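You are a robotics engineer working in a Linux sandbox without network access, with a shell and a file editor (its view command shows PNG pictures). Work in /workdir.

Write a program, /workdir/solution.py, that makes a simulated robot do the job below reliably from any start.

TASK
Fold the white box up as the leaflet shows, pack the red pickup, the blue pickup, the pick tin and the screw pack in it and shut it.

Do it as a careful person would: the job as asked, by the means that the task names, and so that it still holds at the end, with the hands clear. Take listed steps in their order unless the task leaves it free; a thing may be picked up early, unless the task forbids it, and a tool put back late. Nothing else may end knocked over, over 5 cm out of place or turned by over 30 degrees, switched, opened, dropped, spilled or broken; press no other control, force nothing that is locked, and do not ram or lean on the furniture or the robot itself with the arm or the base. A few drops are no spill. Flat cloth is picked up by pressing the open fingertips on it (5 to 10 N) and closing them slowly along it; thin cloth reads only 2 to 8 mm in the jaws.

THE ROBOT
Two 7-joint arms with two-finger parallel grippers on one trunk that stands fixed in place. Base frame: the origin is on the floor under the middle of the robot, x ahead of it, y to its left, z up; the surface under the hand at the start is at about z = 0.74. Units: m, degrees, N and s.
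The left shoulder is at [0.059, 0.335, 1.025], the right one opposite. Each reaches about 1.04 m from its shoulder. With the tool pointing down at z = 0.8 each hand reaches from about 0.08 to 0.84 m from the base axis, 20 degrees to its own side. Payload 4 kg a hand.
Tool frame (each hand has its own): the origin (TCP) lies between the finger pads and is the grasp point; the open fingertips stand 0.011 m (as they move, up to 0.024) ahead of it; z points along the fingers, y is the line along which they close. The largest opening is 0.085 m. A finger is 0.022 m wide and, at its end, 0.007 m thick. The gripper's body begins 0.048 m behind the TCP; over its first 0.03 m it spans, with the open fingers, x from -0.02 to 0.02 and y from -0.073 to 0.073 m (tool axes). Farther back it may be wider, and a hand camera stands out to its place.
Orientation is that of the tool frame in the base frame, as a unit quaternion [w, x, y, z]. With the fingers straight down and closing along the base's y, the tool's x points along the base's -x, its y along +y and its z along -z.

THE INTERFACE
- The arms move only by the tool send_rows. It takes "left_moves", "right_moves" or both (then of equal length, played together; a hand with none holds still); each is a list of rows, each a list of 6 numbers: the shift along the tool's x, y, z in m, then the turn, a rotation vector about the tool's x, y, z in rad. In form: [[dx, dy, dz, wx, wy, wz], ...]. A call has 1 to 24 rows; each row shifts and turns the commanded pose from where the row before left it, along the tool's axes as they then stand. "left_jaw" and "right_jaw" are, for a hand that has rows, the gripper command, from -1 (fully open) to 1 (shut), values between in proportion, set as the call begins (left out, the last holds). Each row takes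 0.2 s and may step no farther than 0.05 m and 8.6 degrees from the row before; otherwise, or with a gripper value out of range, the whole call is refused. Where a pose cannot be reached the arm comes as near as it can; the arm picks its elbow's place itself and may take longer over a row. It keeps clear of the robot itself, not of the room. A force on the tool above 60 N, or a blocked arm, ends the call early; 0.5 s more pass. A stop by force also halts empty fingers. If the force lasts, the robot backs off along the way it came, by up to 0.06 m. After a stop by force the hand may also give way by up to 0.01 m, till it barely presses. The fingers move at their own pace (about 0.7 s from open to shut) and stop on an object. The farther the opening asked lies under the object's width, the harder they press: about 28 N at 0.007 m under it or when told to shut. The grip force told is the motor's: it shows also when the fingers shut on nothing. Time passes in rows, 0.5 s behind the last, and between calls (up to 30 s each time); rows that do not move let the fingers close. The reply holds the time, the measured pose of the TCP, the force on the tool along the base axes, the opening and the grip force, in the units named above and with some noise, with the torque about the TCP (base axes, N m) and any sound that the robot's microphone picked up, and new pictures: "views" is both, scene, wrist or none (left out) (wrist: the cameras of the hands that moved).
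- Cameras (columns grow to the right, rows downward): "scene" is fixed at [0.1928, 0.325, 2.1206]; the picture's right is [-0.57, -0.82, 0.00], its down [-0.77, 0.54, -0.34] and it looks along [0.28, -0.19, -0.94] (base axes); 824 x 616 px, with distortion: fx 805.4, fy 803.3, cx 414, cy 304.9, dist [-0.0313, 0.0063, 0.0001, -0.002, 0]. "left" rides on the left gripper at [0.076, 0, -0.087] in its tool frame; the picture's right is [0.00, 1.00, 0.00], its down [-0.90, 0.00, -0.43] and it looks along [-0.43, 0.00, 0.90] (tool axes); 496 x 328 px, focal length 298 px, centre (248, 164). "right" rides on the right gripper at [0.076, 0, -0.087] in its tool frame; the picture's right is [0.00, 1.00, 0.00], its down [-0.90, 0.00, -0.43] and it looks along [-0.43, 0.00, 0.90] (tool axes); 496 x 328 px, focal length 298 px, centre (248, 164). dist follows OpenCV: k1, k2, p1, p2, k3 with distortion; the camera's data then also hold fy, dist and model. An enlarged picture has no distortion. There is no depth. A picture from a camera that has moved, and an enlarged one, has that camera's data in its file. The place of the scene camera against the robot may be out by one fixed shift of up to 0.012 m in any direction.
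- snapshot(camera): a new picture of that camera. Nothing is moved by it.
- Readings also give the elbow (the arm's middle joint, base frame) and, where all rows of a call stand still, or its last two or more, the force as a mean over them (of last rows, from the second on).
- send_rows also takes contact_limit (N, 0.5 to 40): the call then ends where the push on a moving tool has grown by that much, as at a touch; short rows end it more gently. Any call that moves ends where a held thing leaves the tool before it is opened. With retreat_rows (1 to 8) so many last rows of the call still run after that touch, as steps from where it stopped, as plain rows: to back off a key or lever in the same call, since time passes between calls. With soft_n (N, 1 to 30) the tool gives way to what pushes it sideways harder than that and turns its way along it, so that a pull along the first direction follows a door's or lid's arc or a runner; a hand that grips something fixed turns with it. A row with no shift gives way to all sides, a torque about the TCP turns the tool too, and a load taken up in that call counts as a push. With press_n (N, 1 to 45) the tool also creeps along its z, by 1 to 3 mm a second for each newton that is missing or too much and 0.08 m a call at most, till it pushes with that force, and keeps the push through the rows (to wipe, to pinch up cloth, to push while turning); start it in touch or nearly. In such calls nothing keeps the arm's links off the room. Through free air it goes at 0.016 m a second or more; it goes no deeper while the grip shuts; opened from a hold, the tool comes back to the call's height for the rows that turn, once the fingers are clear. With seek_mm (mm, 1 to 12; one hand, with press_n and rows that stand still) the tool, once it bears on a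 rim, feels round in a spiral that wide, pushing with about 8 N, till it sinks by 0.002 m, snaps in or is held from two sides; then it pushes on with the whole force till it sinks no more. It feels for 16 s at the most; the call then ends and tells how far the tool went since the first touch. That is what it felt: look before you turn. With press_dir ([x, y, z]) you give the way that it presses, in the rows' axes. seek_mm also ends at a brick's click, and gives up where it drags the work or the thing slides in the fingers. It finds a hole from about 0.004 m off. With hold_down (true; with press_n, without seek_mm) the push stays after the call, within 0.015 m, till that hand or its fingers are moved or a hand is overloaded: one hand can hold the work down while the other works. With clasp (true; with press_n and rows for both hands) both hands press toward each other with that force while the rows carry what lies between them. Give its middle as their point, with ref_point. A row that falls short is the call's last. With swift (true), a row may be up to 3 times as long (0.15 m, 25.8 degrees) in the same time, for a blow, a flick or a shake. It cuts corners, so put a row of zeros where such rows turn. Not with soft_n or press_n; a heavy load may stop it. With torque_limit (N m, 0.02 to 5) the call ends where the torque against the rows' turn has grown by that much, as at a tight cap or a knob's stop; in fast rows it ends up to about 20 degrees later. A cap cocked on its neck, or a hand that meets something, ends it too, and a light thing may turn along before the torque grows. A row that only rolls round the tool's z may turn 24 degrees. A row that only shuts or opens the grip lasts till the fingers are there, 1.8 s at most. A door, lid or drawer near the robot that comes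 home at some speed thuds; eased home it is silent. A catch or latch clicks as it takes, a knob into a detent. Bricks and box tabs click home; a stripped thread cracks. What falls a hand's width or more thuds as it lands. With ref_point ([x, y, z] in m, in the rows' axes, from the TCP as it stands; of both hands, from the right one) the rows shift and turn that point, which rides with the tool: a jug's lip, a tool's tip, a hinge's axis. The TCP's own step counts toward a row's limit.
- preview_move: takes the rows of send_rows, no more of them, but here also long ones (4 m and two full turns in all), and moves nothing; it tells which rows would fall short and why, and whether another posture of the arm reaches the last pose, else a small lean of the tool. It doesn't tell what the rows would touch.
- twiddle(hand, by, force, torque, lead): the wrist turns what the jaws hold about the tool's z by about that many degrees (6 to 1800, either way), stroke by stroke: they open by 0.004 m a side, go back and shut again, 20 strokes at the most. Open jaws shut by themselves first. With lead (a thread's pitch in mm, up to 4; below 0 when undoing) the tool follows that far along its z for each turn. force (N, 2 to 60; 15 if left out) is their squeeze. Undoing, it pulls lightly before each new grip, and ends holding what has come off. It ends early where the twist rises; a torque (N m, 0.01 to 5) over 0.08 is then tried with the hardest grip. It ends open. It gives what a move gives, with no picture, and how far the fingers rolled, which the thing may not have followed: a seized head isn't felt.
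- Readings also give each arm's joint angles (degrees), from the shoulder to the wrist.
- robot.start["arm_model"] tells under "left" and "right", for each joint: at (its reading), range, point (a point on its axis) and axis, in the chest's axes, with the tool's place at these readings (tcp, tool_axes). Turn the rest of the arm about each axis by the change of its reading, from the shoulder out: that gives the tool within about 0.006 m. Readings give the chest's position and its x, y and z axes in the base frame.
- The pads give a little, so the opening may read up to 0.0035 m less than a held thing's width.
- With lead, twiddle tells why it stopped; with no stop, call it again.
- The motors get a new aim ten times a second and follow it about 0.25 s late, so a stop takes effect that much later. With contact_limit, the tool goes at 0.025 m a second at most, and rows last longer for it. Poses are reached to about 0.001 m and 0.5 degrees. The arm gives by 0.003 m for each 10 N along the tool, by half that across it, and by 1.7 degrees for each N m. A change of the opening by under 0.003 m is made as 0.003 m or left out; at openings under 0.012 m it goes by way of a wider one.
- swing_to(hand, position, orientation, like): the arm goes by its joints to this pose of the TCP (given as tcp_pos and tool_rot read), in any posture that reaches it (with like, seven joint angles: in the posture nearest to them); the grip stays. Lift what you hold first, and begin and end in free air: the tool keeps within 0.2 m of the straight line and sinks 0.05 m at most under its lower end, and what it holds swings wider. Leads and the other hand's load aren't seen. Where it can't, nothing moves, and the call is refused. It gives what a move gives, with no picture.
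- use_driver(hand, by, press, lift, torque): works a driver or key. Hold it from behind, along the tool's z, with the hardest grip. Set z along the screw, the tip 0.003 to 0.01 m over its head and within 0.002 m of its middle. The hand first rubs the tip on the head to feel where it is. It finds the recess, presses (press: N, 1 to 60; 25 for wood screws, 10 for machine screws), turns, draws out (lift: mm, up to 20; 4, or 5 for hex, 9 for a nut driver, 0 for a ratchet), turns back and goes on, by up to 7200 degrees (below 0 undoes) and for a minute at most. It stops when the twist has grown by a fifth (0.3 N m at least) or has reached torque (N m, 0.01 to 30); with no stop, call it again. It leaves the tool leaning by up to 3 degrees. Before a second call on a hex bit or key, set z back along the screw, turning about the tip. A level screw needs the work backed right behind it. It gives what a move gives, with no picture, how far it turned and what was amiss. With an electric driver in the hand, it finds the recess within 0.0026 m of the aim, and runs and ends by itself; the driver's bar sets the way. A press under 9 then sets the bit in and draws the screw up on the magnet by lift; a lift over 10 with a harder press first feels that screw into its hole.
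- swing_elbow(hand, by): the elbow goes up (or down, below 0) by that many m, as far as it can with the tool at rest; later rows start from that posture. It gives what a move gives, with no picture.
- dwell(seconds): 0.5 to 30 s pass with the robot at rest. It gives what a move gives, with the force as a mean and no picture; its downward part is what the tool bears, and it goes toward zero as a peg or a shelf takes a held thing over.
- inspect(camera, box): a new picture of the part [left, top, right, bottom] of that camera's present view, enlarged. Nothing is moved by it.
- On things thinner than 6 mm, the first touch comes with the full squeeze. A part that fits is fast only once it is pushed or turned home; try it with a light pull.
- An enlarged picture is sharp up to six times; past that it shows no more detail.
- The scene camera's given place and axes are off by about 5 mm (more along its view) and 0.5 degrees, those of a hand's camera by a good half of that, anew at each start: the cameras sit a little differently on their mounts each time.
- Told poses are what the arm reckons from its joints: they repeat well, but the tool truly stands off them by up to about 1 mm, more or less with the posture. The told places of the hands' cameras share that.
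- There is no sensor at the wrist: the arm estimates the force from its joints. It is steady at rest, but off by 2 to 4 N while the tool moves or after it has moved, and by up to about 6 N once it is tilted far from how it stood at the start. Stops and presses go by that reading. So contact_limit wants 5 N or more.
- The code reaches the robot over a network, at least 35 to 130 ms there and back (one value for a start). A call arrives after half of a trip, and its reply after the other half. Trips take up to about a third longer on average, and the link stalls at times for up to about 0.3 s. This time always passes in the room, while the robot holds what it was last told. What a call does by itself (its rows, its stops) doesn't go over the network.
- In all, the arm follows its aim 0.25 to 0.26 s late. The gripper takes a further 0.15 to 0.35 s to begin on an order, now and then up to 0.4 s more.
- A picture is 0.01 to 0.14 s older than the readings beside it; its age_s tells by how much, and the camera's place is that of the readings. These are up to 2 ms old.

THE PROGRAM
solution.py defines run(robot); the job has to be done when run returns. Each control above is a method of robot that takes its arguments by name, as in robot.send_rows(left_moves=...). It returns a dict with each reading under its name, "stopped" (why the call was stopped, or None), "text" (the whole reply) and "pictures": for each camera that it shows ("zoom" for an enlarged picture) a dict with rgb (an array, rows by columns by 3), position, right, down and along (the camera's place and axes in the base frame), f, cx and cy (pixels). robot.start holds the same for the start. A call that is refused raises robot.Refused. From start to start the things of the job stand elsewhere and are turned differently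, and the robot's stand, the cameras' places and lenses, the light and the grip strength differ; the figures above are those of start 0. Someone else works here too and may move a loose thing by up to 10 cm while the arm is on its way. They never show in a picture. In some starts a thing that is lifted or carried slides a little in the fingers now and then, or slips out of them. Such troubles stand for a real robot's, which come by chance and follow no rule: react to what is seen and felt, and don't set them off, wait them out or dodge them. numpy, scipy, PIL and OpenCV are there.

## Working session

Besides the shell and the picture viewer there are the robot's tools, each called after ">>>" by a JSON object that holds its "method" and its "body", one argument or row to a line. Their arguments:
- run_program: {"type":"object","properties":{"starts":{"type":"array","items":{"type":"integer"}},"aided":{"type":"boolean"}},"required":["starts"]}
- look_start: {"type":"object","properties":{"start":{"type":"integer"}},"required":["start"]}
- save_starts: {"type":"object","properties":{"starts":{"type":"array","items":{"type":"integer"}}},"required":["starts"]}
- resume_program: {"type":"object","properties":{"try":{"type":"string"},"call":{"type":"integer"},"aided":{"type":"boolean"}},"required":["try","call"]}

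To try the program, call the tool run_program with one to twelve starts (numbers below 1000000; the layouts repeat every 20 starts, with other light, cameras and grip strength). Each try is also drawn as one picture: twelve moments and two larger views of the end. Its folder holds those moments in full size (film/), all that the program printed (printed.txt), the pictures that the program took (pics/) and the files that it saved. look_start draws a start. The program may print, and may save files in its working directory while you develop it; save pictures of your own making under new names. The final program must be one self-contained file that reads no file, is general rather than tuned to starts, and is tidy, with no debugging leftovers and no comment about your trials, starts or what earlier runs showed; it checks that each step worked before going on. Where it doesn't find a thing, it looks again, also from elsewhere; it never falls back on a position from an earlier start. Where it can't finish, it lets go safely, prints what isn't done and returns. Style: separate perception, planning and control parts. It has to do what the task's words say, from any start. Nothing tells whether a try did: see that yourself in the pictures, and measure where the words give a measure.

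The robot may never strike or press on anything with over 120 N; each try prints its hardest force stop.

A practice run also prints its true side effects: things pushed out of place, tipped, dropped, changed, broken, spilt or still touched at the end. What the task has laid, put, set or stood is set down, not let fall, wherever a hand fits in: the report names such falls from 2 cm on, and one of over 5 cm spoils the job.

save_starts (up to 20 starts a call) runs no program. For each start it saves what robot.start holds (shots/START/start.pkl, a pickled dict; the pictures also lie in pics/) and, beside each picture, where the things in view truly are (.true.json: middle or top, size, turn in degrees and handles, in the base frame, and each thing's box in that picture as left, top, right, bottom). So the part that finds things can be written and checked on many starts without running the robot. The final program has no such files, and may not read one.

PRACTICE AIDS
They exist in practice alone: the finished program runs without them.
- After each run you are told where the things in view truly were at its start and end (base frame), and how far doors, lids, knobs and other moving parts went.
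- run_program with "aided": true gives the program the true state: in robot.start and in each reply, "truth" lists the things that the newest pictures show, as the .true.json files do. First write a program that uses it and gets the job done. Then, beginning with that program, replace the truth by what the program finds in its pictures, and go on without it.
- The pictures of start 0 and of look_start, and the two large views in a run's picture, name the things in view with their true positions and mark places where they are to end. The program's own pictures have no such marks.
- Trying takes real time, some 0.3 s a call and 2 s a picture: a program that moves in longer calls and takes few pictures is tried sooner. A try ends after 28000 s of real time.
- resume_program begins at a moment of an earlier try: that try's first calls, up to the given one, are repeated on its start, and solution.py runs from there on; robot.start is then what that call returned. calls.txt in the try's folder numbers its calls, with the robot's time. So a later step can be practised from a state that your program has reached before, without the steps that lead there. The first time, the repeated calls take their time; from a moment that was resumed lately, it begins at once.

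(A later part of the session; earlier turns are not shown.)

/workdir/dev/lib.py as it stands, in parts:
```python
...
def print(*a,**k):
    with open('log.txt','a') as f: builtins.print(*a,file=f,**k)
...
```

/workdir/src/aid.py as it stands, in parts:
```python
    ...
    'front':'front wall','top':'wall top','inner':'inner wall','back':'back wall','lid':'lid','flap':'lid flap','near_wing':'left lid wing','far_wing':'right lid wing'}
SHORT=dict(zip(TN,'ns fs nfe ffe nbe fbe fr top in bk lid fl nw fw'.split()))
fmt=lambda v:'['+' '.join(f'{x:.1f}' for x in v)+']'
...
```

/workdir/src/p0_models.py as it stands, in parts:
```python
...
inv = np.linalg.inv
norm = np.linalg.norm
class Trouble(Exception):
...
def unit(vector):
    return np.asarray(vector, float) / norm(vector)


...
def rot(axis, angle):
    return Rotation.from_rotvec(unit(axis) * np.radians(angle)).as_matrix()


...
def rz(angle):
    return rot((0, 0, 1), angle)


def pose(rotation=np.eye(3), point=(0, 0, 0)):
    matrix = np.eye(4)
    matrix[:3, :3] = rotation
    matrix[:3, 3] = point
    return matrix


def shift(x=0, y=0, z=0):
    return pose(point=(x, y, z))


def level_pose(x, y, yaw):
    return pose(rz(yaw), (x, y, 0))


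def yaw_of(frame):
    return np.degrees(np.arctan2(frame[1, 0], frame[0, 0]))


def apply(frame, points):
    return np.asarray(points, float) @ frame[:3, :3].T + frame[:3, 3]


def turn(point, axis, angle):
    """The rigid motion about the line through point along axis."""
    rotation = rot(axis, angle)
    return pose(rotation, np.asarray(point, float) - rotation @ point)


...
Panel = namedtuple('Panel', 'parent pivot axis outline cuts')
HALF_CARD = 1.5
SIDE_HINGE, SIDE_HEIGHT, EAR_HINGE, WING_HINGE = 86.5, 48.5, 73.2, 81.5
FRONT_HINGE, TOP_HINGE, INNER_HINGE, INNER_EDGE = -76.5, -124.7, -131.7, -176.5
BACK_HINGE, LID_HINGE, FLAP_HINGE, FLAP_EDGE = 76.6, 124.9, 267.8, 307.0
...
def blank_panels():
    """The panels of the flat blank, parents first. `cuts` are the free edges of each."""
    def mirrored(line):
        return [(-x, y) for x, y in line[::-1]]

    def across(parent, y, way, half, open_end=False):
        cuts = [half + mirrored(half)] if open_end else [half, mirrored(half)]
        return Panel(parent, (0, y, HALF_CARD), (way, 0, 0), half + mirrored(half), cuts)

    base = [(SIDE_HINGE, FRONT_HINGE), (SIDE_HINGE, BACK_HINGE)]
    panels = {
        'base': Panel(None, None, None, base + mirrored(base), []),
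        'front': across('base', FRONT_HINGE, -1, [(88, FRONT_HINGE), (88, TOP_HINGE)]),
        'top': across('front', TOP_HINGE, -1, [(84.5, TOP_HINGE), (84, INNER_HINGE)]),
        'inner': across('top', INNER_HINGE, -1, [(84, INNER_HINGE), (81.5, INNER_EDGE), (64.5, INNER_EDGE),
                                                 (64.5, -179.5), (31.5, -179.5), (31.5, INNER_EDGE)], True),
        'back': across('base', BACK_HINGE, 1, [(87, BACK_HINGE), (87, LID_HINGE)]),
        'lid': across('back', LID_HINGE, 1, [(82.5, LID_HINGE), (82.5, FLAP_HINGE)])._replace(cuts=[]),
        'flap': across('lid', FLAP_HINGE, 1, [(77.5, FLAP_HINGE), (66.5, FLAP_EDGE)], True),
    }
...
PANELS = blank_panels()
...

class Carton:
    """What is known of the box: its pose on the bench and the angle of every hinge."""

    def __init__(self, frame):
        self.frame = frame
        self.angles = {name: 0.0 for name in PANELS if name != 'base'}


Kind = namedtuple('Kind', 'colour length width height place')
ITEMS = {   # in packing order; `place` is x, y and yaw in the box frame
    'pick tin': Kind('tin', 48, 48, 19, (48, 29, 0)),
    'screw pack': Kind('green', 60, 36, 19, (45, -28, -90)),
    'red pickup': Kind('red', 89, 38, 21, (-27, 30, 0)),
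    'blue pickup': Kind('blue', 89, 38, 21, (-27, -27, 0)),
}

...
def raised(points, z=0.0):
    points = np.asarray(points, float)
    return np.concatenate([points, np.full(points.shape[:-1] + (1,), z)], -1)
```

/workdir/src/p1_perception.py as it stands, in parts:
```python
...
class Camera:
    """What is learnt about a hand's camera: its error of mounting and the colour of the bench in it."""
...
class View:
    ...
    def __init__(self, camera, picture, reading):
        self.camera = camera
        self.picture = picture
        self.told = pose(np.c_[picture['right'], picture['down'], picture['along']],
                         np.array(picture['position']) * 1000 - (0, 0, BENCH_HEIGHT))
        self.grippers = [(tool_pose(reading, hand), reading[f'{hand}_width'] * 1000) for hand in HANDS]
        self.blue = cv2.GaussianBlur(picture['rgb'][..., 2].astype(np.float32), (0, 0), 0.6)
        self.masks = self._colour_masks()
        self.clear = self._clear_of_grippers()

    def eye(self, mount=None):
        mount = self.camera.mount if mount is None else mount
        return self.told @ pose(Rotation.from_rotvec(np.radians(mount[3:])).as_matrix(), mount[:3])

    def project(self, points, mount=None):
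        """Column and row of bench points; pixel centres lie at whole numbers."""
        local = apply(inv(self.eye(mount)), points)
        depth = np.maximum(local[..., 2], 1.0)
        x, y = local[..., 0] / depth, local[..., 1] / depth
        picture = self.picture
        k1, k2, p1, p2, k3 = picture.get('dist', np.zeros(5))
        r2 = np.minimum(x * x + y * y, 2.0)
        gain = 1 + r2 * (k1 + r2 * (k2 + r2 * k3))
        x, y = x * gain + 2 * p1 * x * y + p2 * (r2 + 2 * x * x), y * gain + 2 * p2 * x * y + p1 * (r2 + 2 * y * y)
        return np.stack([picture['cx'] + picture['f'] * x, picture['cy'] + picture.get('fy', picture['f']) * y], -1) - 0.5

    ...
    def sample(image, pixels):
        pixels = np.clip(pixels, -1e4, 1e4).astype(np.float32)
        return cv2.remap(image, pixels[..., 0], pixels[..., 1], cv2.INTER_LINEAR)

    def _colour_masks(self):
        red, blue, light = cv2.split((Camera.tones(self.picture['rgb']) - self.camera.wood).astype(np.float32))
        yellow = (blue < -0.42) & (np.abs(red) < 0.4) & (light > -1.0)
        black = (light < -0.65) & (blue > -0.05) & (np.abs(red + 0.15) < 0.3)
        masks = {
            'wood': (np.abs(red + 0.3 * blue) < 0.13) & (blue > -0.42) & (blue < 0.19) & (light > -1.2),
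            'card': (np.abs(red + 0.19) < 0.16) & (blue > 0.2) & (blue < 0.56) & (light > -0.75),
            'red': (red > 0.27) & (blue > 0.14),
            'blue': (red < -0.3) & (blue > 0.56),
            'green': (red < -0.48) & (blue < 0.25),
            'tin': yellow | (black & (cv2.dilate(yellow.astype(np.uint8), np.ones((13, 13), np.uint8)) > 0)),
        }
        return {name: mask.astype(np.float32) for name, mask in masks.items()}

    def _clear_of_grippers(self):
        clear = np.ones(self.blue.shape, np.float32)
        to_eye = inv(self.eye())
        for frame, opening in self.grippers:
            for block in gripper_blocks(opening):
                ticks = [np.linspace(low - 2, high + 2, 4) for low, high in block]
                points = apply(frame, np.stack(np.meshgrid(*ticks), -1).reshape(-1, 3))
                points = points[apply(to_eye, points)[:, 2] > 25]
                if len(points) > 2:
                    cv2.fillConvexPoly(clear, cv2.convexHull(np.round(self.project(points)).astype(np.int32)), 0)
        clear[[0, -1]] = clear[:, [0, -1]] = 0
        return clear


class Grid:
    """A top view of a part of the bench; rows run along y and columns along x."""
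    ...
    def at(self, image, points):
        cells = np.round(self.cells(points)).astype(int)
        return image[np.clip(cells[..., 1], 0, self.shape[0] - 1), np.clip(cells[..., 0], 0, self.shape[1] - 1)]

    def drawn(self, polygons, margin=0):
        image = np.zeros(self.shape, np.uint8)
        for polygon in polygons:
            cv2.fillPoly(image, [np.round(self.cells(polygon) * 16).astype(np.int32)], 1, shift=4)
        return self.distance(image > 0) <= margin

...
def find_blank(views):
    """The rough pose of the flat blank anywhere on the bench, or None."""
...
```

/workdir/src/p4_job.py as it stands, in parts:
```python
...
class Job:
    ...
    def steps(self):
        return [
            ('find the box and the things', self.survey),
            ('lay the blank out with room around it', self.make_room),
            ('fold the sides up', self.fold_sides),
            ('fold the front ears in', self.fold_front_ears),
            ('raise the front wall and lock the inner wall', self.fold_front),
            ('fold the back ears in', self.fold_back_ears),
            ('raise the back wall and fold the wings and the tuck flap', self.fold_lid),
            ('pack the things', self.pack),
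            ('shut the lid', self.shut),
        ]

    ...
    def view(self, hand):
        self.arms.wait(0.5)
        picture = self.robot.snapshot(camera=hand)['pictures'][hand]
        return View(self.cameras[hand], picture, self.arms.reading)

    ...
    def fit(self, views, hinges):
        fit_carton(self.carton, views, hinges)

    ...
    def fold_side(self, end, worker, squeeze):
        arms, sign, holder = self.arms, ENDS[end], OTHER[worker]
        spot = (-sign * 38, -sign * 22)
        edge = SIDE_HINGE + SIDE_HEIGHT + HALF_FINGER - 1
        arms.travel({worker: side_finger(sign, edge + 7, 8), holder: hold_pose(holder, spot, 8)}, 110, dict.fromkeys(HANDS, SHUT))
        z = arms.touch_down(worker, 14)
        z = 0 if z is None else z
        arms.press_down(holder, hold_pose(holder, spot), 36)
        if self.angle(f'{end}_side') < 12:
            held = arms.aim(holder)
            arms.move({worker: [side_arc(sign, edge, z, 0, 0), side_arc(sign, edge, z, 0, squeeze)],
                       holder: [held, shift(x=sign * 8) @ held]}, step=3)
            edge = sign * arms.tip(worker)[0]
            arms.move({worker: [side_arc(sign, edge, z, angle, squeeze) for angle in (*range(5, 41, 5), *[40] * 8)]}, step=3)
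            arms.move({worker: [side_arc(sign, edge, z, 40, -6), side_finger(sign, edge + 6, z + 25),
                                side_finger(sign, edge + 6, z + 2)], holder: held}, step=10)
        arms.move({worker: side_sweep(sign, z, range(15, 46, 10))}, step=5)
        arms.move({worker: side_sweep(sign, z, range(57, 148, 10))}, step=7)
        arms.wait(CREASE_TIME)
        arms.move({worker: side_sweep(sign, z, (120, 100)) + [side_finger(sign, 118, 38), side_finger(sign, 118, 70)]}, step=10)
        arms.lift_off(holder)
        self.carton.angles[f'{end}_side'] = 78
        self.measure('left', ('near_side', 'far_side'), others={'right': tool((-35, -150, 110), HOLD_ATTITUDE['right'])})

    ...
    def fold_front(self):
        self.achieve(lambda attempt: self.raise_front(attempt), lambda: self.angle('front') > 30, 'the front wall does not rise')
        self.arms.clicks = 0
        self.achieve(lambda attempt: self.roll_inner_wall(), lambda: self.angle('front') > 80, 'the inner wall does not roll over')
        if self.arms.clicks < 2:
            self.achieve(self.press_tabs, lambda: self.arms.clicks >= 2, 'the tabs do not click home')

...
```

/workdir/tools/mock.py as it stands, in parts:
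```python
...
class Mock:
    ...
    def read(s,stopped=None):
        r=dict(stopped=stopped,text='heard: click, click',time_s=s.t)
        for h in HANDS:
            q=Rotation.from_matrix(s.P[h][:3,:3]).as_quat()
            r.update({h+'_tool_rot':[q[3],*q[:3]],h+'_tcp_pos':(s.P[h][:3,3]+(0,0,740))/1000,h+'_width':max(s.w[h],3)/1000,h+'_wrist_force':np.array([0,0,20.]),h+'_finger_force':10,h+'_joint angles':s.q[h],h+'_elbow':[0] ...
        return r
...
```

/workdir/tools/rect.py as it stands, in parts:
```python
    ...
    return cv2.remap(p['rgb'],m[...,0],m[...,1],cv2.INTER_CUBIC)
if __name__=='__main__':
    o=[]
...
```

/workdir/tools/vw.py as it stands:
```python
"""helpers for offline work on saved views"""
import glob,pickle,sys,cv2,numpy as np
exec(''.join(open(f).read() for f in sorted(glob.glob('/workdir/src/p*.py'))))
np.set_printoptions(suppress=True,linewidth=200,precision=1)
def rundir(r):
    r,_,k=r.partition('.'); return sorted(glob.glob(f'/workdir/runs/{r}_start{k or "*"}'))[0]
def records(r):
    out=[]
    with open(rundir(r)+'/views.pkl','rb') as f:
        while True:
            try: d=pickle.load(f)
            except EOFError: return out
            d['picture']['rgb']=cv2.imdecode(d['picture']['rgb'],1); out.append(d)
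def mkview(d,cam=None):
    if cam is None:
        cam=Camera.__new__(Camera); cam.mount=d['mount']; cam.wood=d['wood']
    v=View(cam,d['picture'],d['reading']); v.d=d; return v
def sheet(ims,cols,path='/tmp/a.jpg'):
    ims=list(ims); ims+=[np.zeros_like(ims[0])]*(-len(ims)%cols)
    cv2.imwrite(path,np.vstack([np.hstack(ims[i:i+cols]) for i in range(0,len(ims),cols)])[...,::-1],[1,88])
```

View /tmp/a.jpg

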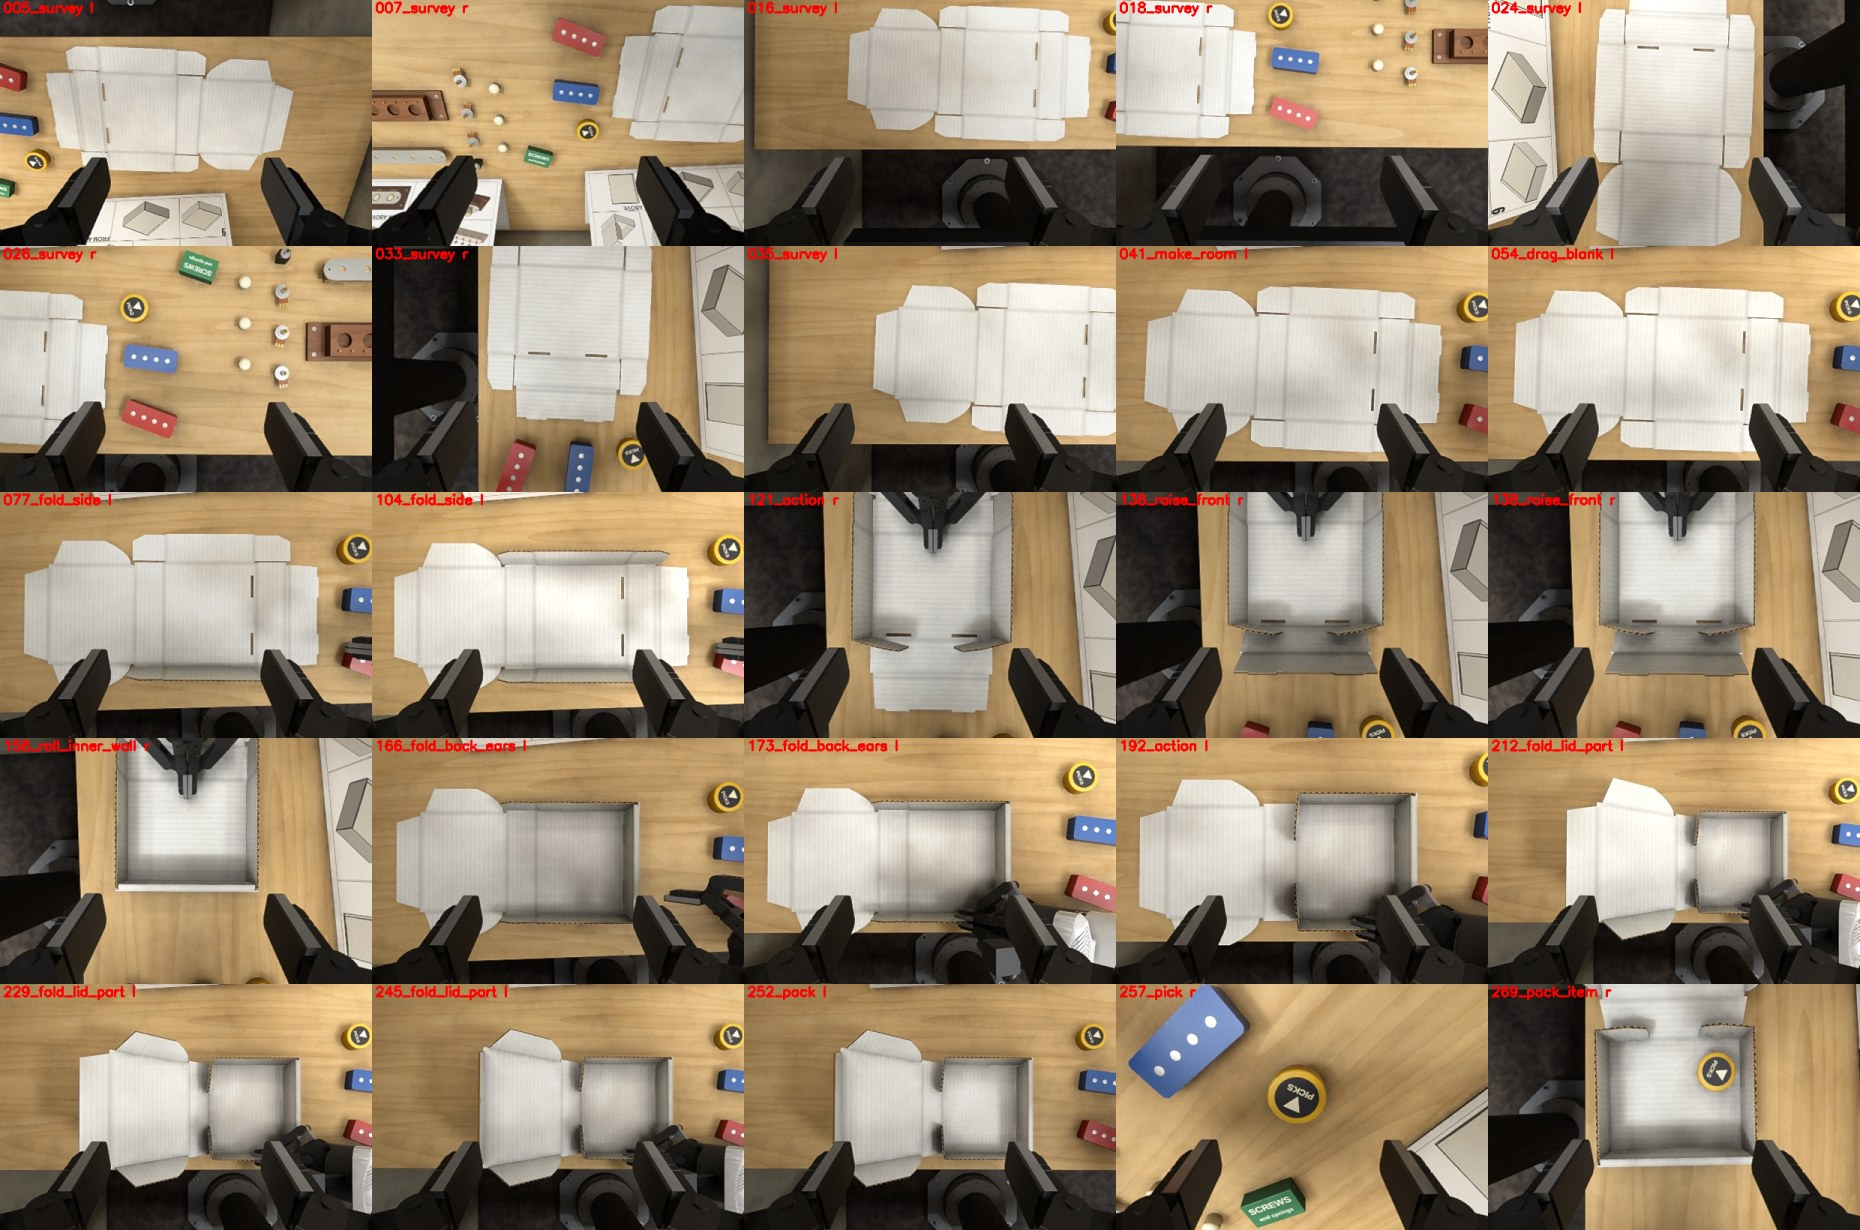

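```bash
cd /workdir && python3 - <<'EOF'
p='src/p0_models.py'; s=open(p).read()
s=s.replace("    return Rotation.from_rotvec(unit(axis) * np.radians(angle)).as_matrix()","    return cv2.Rodrigues(unit(axis) * np.radians(angle))[0]")
s=s.replace("""    base = [(SIDE_HINGE, FRONT_HINGE), (SIDE_HINGE, BACK_HINGE)]
""","""    base = [(SIDE_HINGE, FRONT_HINGE), (SIDE_HINGE, BACK_HINGE)]
    slot = [(30, -72), (30, -67.2), (66.5, -67.2), (66.5, -72), (30, -72)]
""")
s=s.replace("Panel(None, None, None, base + mirrored(base), [])","Panel(None, None, None, base + mirrored(base), [slot, mirrored(slot)])")
s=s.replace("""class Carton:
""","""def lineage(name):
    \"\"\"The hinges between the box's floor and a panel.\"\"\"
    return [] if name == 'base' else [name] + lineage(PANELS[name].parent)


class Carton:
""")
s=s.replace("""        self.angles = {name: 0.0 for name in PANELS if name != 'base'}
""","""        self.angles = {name: 0.0 for name in PANELS if name != 'base'}

    def places(self, **changed):
        \"\"\"Where each panel goes, from the flat blank to the bench.\"\"\"
        angles, places = {**self.angles, **changed}, {'base': self.frame}
        for name in self.angles:
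            panel = PANELS[name]
            places[name] = places[panel.parent] @ turn(panel.pivot, panel.axis, angles[name])
        return places
""")
open(p,'w').write(s)

p='src/p1_perception.py'; s=open(p).read()
s=s.replace("""        self.blue = cv2.GaussianBlur(picture['rgb'][..., 2].astype(np.float32), (0, 0), 0.6)
""","""        self.white = self._whiteness()
""").replace("np.ones(self.blue.shape, np.float32)","np.ones(self.white.shape, np.float32)")
s=s.replace("""    def _colour_masks(self):""","""    def _whiteness(self):
        \"\"\"About 1 on lit card, and 0 on wood and brown cut edges, whether lit or in shadow.\"\"\"
        red, _, blue = cv2.split(cv2.GaussianBlur(self.picture['rgb'].astype(np.float32), (0, 0), 0.6))
        white = blue - red * np.exp(self.camera.wood[1] - self.camera.wood[0])
        return (white / max(np.percentile(white, 95), 40)).astype(np.float32)

    def _colour_masks(self):""")
s=s.replace("""    def eye(self, mount=None):
        mount = self.camera.mount if mount is None else mount
        return self.told @ pose(Rotation.from_rotvec(np.radians(mount[3:])).as_matrix(), mount[:3])

    def project(self, points, mount=None):""","""    def eye(self):
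        mount = self.camera.mount
        return self.told @ pose(cv2.Rodrigues(np.radians(mount[3:]))[0], mount[:3])

    def project(self, points):""").replace("inv(self.eye(mount))","inv(self.eye())")
s+='''

def dotted(line, spacing=6.0):
    """Points along a chain of straight edges, clear of the corners, and the edges' directions there."""
    points, along = [], []
    for start, end in zip(np.array(line[:-1], float), np.array(line[1:], float)):
        count = int(norm(end - start) / spacing)
        points += [start + (end - start) * (k + 0.5) / count for k in range(count)]
        along += [unit(end - start)] * count
    return raised(np.reshape(points, (-1, 2)), HALF_CARD), raised(np.reshape(along, (-1, 2)))


def cut_edges(name):
    """Points on a panel's cut edges, with the direction that leads off the card."""
    panel = PANELS[name]
    points, along = (np.concatenate(part) for part in zip(*map(dotted, panel.cuts or [[]])))
    outward = np.cross(along, (0, 0, 1))
    if name != 'base':
        outline = np.float32(panel.outline)
        inward = [cv2.pointPolygonTest(outline, tuple(p[:2]), False) > 0 for p in points + 1.5 * outward]
        outward[np.array(inward, bool)] *= -1
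    return points, outward


BLANK_GRID = Grid((-145, -190), (145, 320), 1)
PANEL_MAPS = {name: BLANK_GRID.drawn([panel.outline], 1) for name, panel in PANELS.items()}
CUT_EDGES = {name: cut_edges(name) for name in PANELS}
CREASES = {name: dotted([panel.outline[0], panel.outline[-1]])[0] for name, panel in PANELS.items() if name != 'base'}


class Outline:
    """The points of the box's edges that a view should show, and the way off the card at each."""

    def __init__(self, view, places):
        self.view, self.places = view, places
        self.eye = view.eye()[:3, 3]
        cuts = [self._cut_edge(name) for name in PANELS]
        folds = [self._fold(name) for name in CREASES]
        panels, points, along, outward = (np.concatenate(part) for part in zip(*cuts, *folds))
        is_fold = np.arange(len(points)) >= sum(len(cut[0]) for cut in cuts)
        pixels = view.project(points)
        tangents = view.project(points + along) - pixels
        normals = tangents[:, ::-1] * (1, -1) / np.maximum(norm(tangents, axis=1, keepdims=True), 1e-6)
        normals *= np.sign(np.sum((view.project(points + outward) - pixels) * normals, axis=1, keepdims=True))
        shown = (view.sample(view.clear, pixels[None])[0] > 0.99) & (norm(tangents, axis=1) > 0.25)
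        shown &= ~self._meets_card(points, 0, 0.985) & ~(is_fold & self._meets_card(points + 3 * outward, 0, np.inf))
        self.panels, self.points, self.pixels, self.normals = (a[shown] for a in (panels, points, pixels, normals))

    def _cut_edge(self, name):
        """The cut edges of the face that is turned to the camera."""
        place = self.places[name]
        points, outward = CUT_EDGES[name]
        rays = apply(inv(place), self.eye) - points
        facing = rays[:, 2] / norm(rays, axis=1)
        points = points + np.outer(np.sign(facing), (0, 0, HALF_CARD))
        points, outward = apply(place, points[abs(facing) > 0.06]), outward[abs(facing) > 0.06] @ place[:3, :3].T
        return np.full(len(points), name, object), points, np.cross(outward, place[:3, 2]), outward

    def _fold(self, name):
        """A crease, where both of its panels lie to one side of it in the picture."""
        panel, place = PANELS[name], self.places[name]
        flat_way = np.cross((0, 0, 1), panel.axis)
        child, parent = place[:3, :3] @ flat_way, -self.places[panel.parent][:3, :3] @ flat_way
        points, axis = apply(place, CREASES[name]), place[:3, :3] @ panel.axis
        across = unit(np.cross(axis, self.eye - points[0]))
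        outward = -across * np.sign(across @ (child + parent))
        count = len(points) if max(outward @ child, outward @ parent) < 0.03 else 0
        return (np.full(count, name, object), points[:count] + HALF_CARD * outward,
                np.tile(axis, (count, 1)), np.tile(outward, (count, 1)))

    def _meets_card(self, points, nearest, farthest):
        """Whether the rays from the camera to these points meet a panel between two shares of the way."""
        met = np.zeros(len(points), bool)
        for name, place in self.places.items():
            to_blank = inv(place)
            eye, ends = apply(to_blank, self.eye), apply(to_blank, points)
            share = (eye[2] - HALF_CARD) / (eye[2] - ends[:, 2] + 1e-9)
            hits = np.clip(eye + share[:, None] * (ends - eye), -1e4, 1e4)
            met |= (share > nearest) & (share < farthest) & BLANK_GRID.at(PANEL_MAPS[name], hits)
        return met

    def search(self, reach):
        """The distance in pixels to the best drop in whiteness near each point, and that drop."""
        if not len(self.points):
            return np.zeros(0), np.zeros(0)
        offsets = np.arange(-reach - 1.5, reach + 1.6, 0.5)
        across = self.pixels[:, None] + offsets[:, None] * self.normals[:, None]
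        tangents = self.normals[:, None, ::-1] * (1, -1)
        profile = np.mean([self.view.sample(self.view.white, across + k * tangents) for k in (-1.5, 0, 1.5)], axis=0)
        drops, offsets = profile[:, :-4] - profile[:, 4:], offsets[2:-2]
        best = 1 + np.argmax(np.minimum(drops, 0.3 + 0.2 * drops)[:, 1:-1] * (1 - 0.3 * abs(offsets[1:-1]) / reach), axis=1)
        before, peak, after = (drops[np.arange(len(best)), best + k] for k in (-1, 0, 1))
        fraction = np.clip((before - after) / np.minimum(2 * (before - 2 * peak + after), -1e-6), -1, 1)
        return offsets[best] + 0.5 * fraction, peak

    def support(self):
        """For each point, from 0 to 1, how well the picture shows an edge there."""
        return np.clip(self.search(1.0)[1] / 0.22, 0, 1)

    def slopes(self, velocities):
        """How fast the edges move across themselves in the picture, for each field of velocities."""
        return np.sum((self.view.project(self.points + 0.01 * velocities) - self.pixels) * self.normals, axis=-1).T / 0.01

    def spin(self, point, axis):
        """The points' velocities for one degree about an axis."""
        return np.radians(np.cross(axis, self.points - point))


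def refine(carton, views, spreads, cameras=(), reaches=(9, 5, 3, 2, 2)):
    """Fit the box's pose, the hinges in `spreads` and these cameras' mounts to the edges in the views."""
    def values():
        return np.concatenate([carton.frame[:2, 3], [yaw_of(carton.frame)], [carton.angles[name] for name in spreads],
                               *[camera.mount for camera in cameras]])

    def fields(outline):
        slide = [np.broadcast_to(axis, outline.points.shape) for axis in np.eye(3)[:2]]
        slide.append(outline.spin(carton.frame[:3, 3], (0, 0, 1)))
        for name in spreads:
            place, panel = outline.places[name], PANELS[name]
            moved = np.array([name in lineage(other) for other in outline.panels])
            slide.append(outline.spin(apply(place, panel.pivot), place[:3, :3] @ panel.axis) * moved[:, None])
        for camera in cameras:
            axes = -outline.view.eye()[:3, :3].T * (camera is outline.view.camera)
            slide += [np.broadcast_to(axis, outline.points.shape) for axis in axes]
            slide += [outline.spin(outline.eye, axis) for axis in axes]
        return np.array(slide)

    expected = values()
    expected[len(expected) - 6 * len(cameras):] = 0
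    stiffness = 1 / np.array([20, 20, 10, *spreads.values(), *[3, 3, 3, 0.3, 0.3, 0.3] * len(cameras)]) ** 2
    for reach in reaches:
        outlines = [outline for outline in (Outline(view, carton.places()) for view in views) if len(outline.points)]
        if not outlines:
            return
        slopes = np.concatenate([outline.slopes(fields(outline)) for outline in outlines])
        offsets, drops = np.concatenate([outline.search(reach) for outline in outlines], axis=1)
        step = np.zeros(len(expected))
        for scale in (reach, reach / 2, reach / 4, reach / 4):
            weights = 0.3 * np.clip(drops / 0.15 - 0.5, 0, 1) / (1 + ((offsets - slopes @ step) / max(scale, 0.8)) ** 2) ** 2
            step = np.linalg.solve(slopes.T * weights @ slopes + np.diag(stiffness),
                                   slopes.T * weights @ offsets + stiffness * (expected - values()))
        fitted = values() + step
        carton.frame = level_pose(*fitted[:3])
        carton.angles.update(zip(spreads, fitted[3:]))
        for camera, mount in zip(cameras, fitted[3 + len(spreads):].reshape(-1, 6)):
            camera.mount = mount


def agreement(views, places):
    """The count of edge points that the views bear out, less those that they belie, and the share borne out."""
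    support = np.concatenate([Outline(view, places).support() for view in views])
    return np.sum(support - 0.45), np.sum(support) / max(len(support), 40)


def relocate(carton, view):
    """Search the bench around the box's last pose for the pose that suits the view best."""
    white = cv2.GaussianBlur(np.minimum(view.white, 0.6) * view.clear, (0, 0), 2.5)
    outline = Outline(view, carton.places())
    inside, outside = (apply(inv(carton.frame), outline.points[::3]), 5 * outline.normals[::3])
    ticks = np.arange(-126, 127, 6.0)
    moves = raised(np.stack(np.meshgrid(ticks, ticks), -1).reshape(-1, 1, 2))
    best_score, best = -np.inf, carton.frame
    for yaw in range(-42, 43, 3) if len(inside) else ():
        frame = carton.frame @ pose(rz(yaw))
        pixels = view.project(apply(frame, inside) + moves)
        scores = (view.sample(white, pixels - outside) - view.sample(white, pixels + outside)).sum(1)
        if scores.max() > best_score:
            best_score, best = scores.max(), shift(*moves[scores.argmax(), 0]) @ frame
    carton.frame = best


def fit_carton(carton, views, hinges=()):
    """Update the box's pose and angles from the views; `hinges` may be anywhere. False if they do not show it."""
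    def settle():
        spreads = {name: 2 for name, angle in carton.angles.items() if angle > 10}
        refine(carton, views, {**spreads, **dict.fromkeys(hinges, 6)})
        for name in hinges:
            trials = [carton.angles[name], *range(0, 130, 3)]
            scores = [agreement(views, carton.places(**{name: angle}))[0] for angle in trials]
            if max(scores) > scores[0] + 4:
                carton.angles[name] = float(trials[np.argmax(scores)])
        if hinges:
            refine(carton, views, {**spreads, **dict.fromkeys(hinges, 6)}, reaches=(4, 2, 2))
        return agreement(views, carton.places()), carton.frame, carton.angles

    frame, angles = carton.frame, dict(carton.angles)
    fits = [settle()]
    if fits[0][0][1] < 0.7:
        carton.frame, carton.angles = frame, dict(angles)
        relocate(carton, views[0])
        fits.append(settle())
    (_, share), carton.frame, carton.angles = max(fits, key=lambda fit: fit[0][0])
    if share < 0.5:
        carton.frame, carton.angles = frame, angles
    return share >= 0.5


def calibrate_cameras(carton, views):
    """Find the hand cameras' mounting errors from views of the flat blank from several sides."""
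    refine(carton, views, {}, reaches=(12, 8))
    refine(carton, views, {}, list({id(view.camera): view.camera for view in views}.values()), (8, 5, 3, 2, 2))
'''
open(p,'w').write(s)
EOF
cat > tools/fit.py <<'EOF'
"""fit.py RUN[+RUN] [draw regex]: calibrate on the survey views, then fit all others from their guesses"""
exec(open('/workdir/tools/vw.py').read())
import time,re
TN=dict(zip('near_side far_side near_front_ear far_front_ear near_back_ear far_back_ear front top inner back lid flap near_wing far_wing'.split(),'ns fs nfe ffe nbe fbe fr top in bk lid fl nw fw'.split()))
HINGES={'fold_side':('near_side','far_side'),'raise_front':('front','top'),'roll_inner_wall':('front',),'pack':('back',)}
def draw(v,c):
    im=cv2.resize(v.picture['rgb'],None,fx=2,fy=2,interpolation=cv2.INTER_CUBIC); o=Outline(v,c.places())
    for p,n,s in zip(o.pixels,o.normals,o.support()):
        q=(p+.5)*2-.5; cv2.line(im,tuple(np.round(q*16).astype(int)),tuple(np.round((q+4*n)*16).astype(int)),(0,160,0) if s>.5 else (255,0,0),1,cv2.LINE_AA,4)
    cv2.putText(im,v.d['tag'],(4,20),0,.8,(255,0,0),2); return im
def err(d,c):
    if d['frame'] is None: return '-'
    E=inv(d['frame'])@c.frame
    return f"err {np.r_[E[:2,3],yaw_of(E)]} "+' '.join(f"{TN[k]}={c.angles[k]:.0f}/{a:.0f}" for k,a in d['angles'].items() if abs(a-c.angles[k])>3)
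def main():
    R=sum((records(r) for r in sys.argv[1].split('+')),[]); cams={}
    for d in R:
        if d['hand'] not in cams: cams[d['hand']]=c=Camera.__new__(Camera); c.mount=np.zeros(6); c.wood=d['wood']
    V=[mkview(d,cams[d['hand']]) for d in R]; S=[v for v in V if 'survey' in v.d['tag']]
    t=time.time(); c=Carton(find_blank(S)); calibrate_cameras(c,S)
    print({h:(k.mount*[1,1,1,10,10,10]) for h,k in cams.items()},err(S[0].d,c),'%.1fs'%(time.time()-t)); ims=[]
    for v in V:
        d=v.d
        if re.search('pick|search',d['tag']): continue
        if d['guess'] is None or 'survey' in d['tag']: k=Carton(c.frame)
        else: k=Carton(d['guess'][0]); k.angles=dict(d['guess'][1])
        h=d.get('hinges') or HINGES.get(d['tag'][4:],()); t=time.time(); ok=fit_carton(k,[v],h)
        print(d['tag'],d['hand'][0],ok,'%.0f %.2f'%agreement([v],k.places()),err(d,k),'%.1fs'%(time.time()-t))
        if len(sys.argv)>2 and re.search(sys.argv[2],d['tag']): ims.append(draw(v,k))
    if ims: sheet(ims[:6],2)
if __name__=='__main__': main()
EOF
python3 tools/fit.py 044+053 '041|121|158|212'
```

```text
{'left': array([-0.4,  1.3, -4.1,  3. ,  1.5, -0.7]), 'right': array([ 0.2,  2.2,  2.7, -1.1, -1.3, -1.6])} err [-0.9  0.  -0.1]  0.5s
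005_survey l True 153 1.00 err [-0.8  0.1 -0. ]  0.0s
007_survey r True 100 0.99 err [-1.   0.2 -0. ]  0.0s
016_survey l True 175 1.00 err [-0.9  0.1 -0.1]  0.0s
018_survey r True 97 1.00 err [-0.9  0.  -0. ]  0.0s
024_survey l True 132 1.00 err [-0.8 -0.4 -0. ]  0.0s
026_survey r True 63 1.00 err [-0.7  0.4 -0.1]  0.0s
033_survey r True 114 1.00 err [-0.7  0.1  0. ]  0.0s
035_survey l True 133 1.00 err [-0.8  0.1 -0. ]  0.0s
041_make_room l True 146 1.00 err [-0.5 -0.2 -0.1]  0.0s
054_drag_blank l True 146 1.00 err [-0.6  0.1 -0.3]  0.0s
077_fold_side l True 128 0.94 err [-0.9 -0.3 -0. ]  0.4s
104_fold_side l True 108 0.86 err [-0.5 -0.  -0.2]  0.4s
121_action r True 81 0.81 err [-0.8 -0.1  0.1]  0.0s
138_raise_front r True 74 0.81 err [-0.5  0.5 -0.1] in=5/1 0.4s
152_roll_inner_wall r True 67 0.72 err [-1.1 -0.7  0.1] nfe=89/79 ffe=89/79 in=107/37 0.2s
166_roll_inner_wall r True 59 0.69 err [-1.2  0.8 -0.1] nfe=91/79 ffe=91/79 in=105/37 0.6s
180_roll_inner_wall r True 62 0.70 err [-0.9  0.2 -0.1] nfe=91/79 ffe=91/79 in=105/37 0.7s
138_raise_front r True 71 0.79 err [-0.6  0.2  0. ] in=5/2 0.4s
158_roll_inner_wall r True 60 0.82 err [-1.3 -6.1  0.1] fr=98/90 0.2s
166_fold_back_ears l True 63 0.70 err [-0.9  0.  -0.2]  0.0s
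173_fold_back_ears l True 56 0.71 err [-0.3  0.9 -0.1]  0.0s
192_action l True 64 0.79 err [-0.3  0.8 -0.2] nbe=82/85 0.0s
212_fold_lid_part l True 55 0.68 err [-0.9  1.  -0.1]  0.3s
229_fold_lid_part l True 52 0.66 err [-0.4  0.8 -0.4]  0.3s
245_fold_lid_part l True 51 0.67 err [-0.7 -0.  -0.3]  0.3s
252_pack l True 63 0.76 err [-0.6  0.6 -0. ]  0.2s
269_pack_item r True 30 0.61 err [-0.9  1.3 -0. ]  0.2s
310_pack_item r False -74 0.05 err [ 33.1  86.1 -90.4] bk=41/37 0.2s
```

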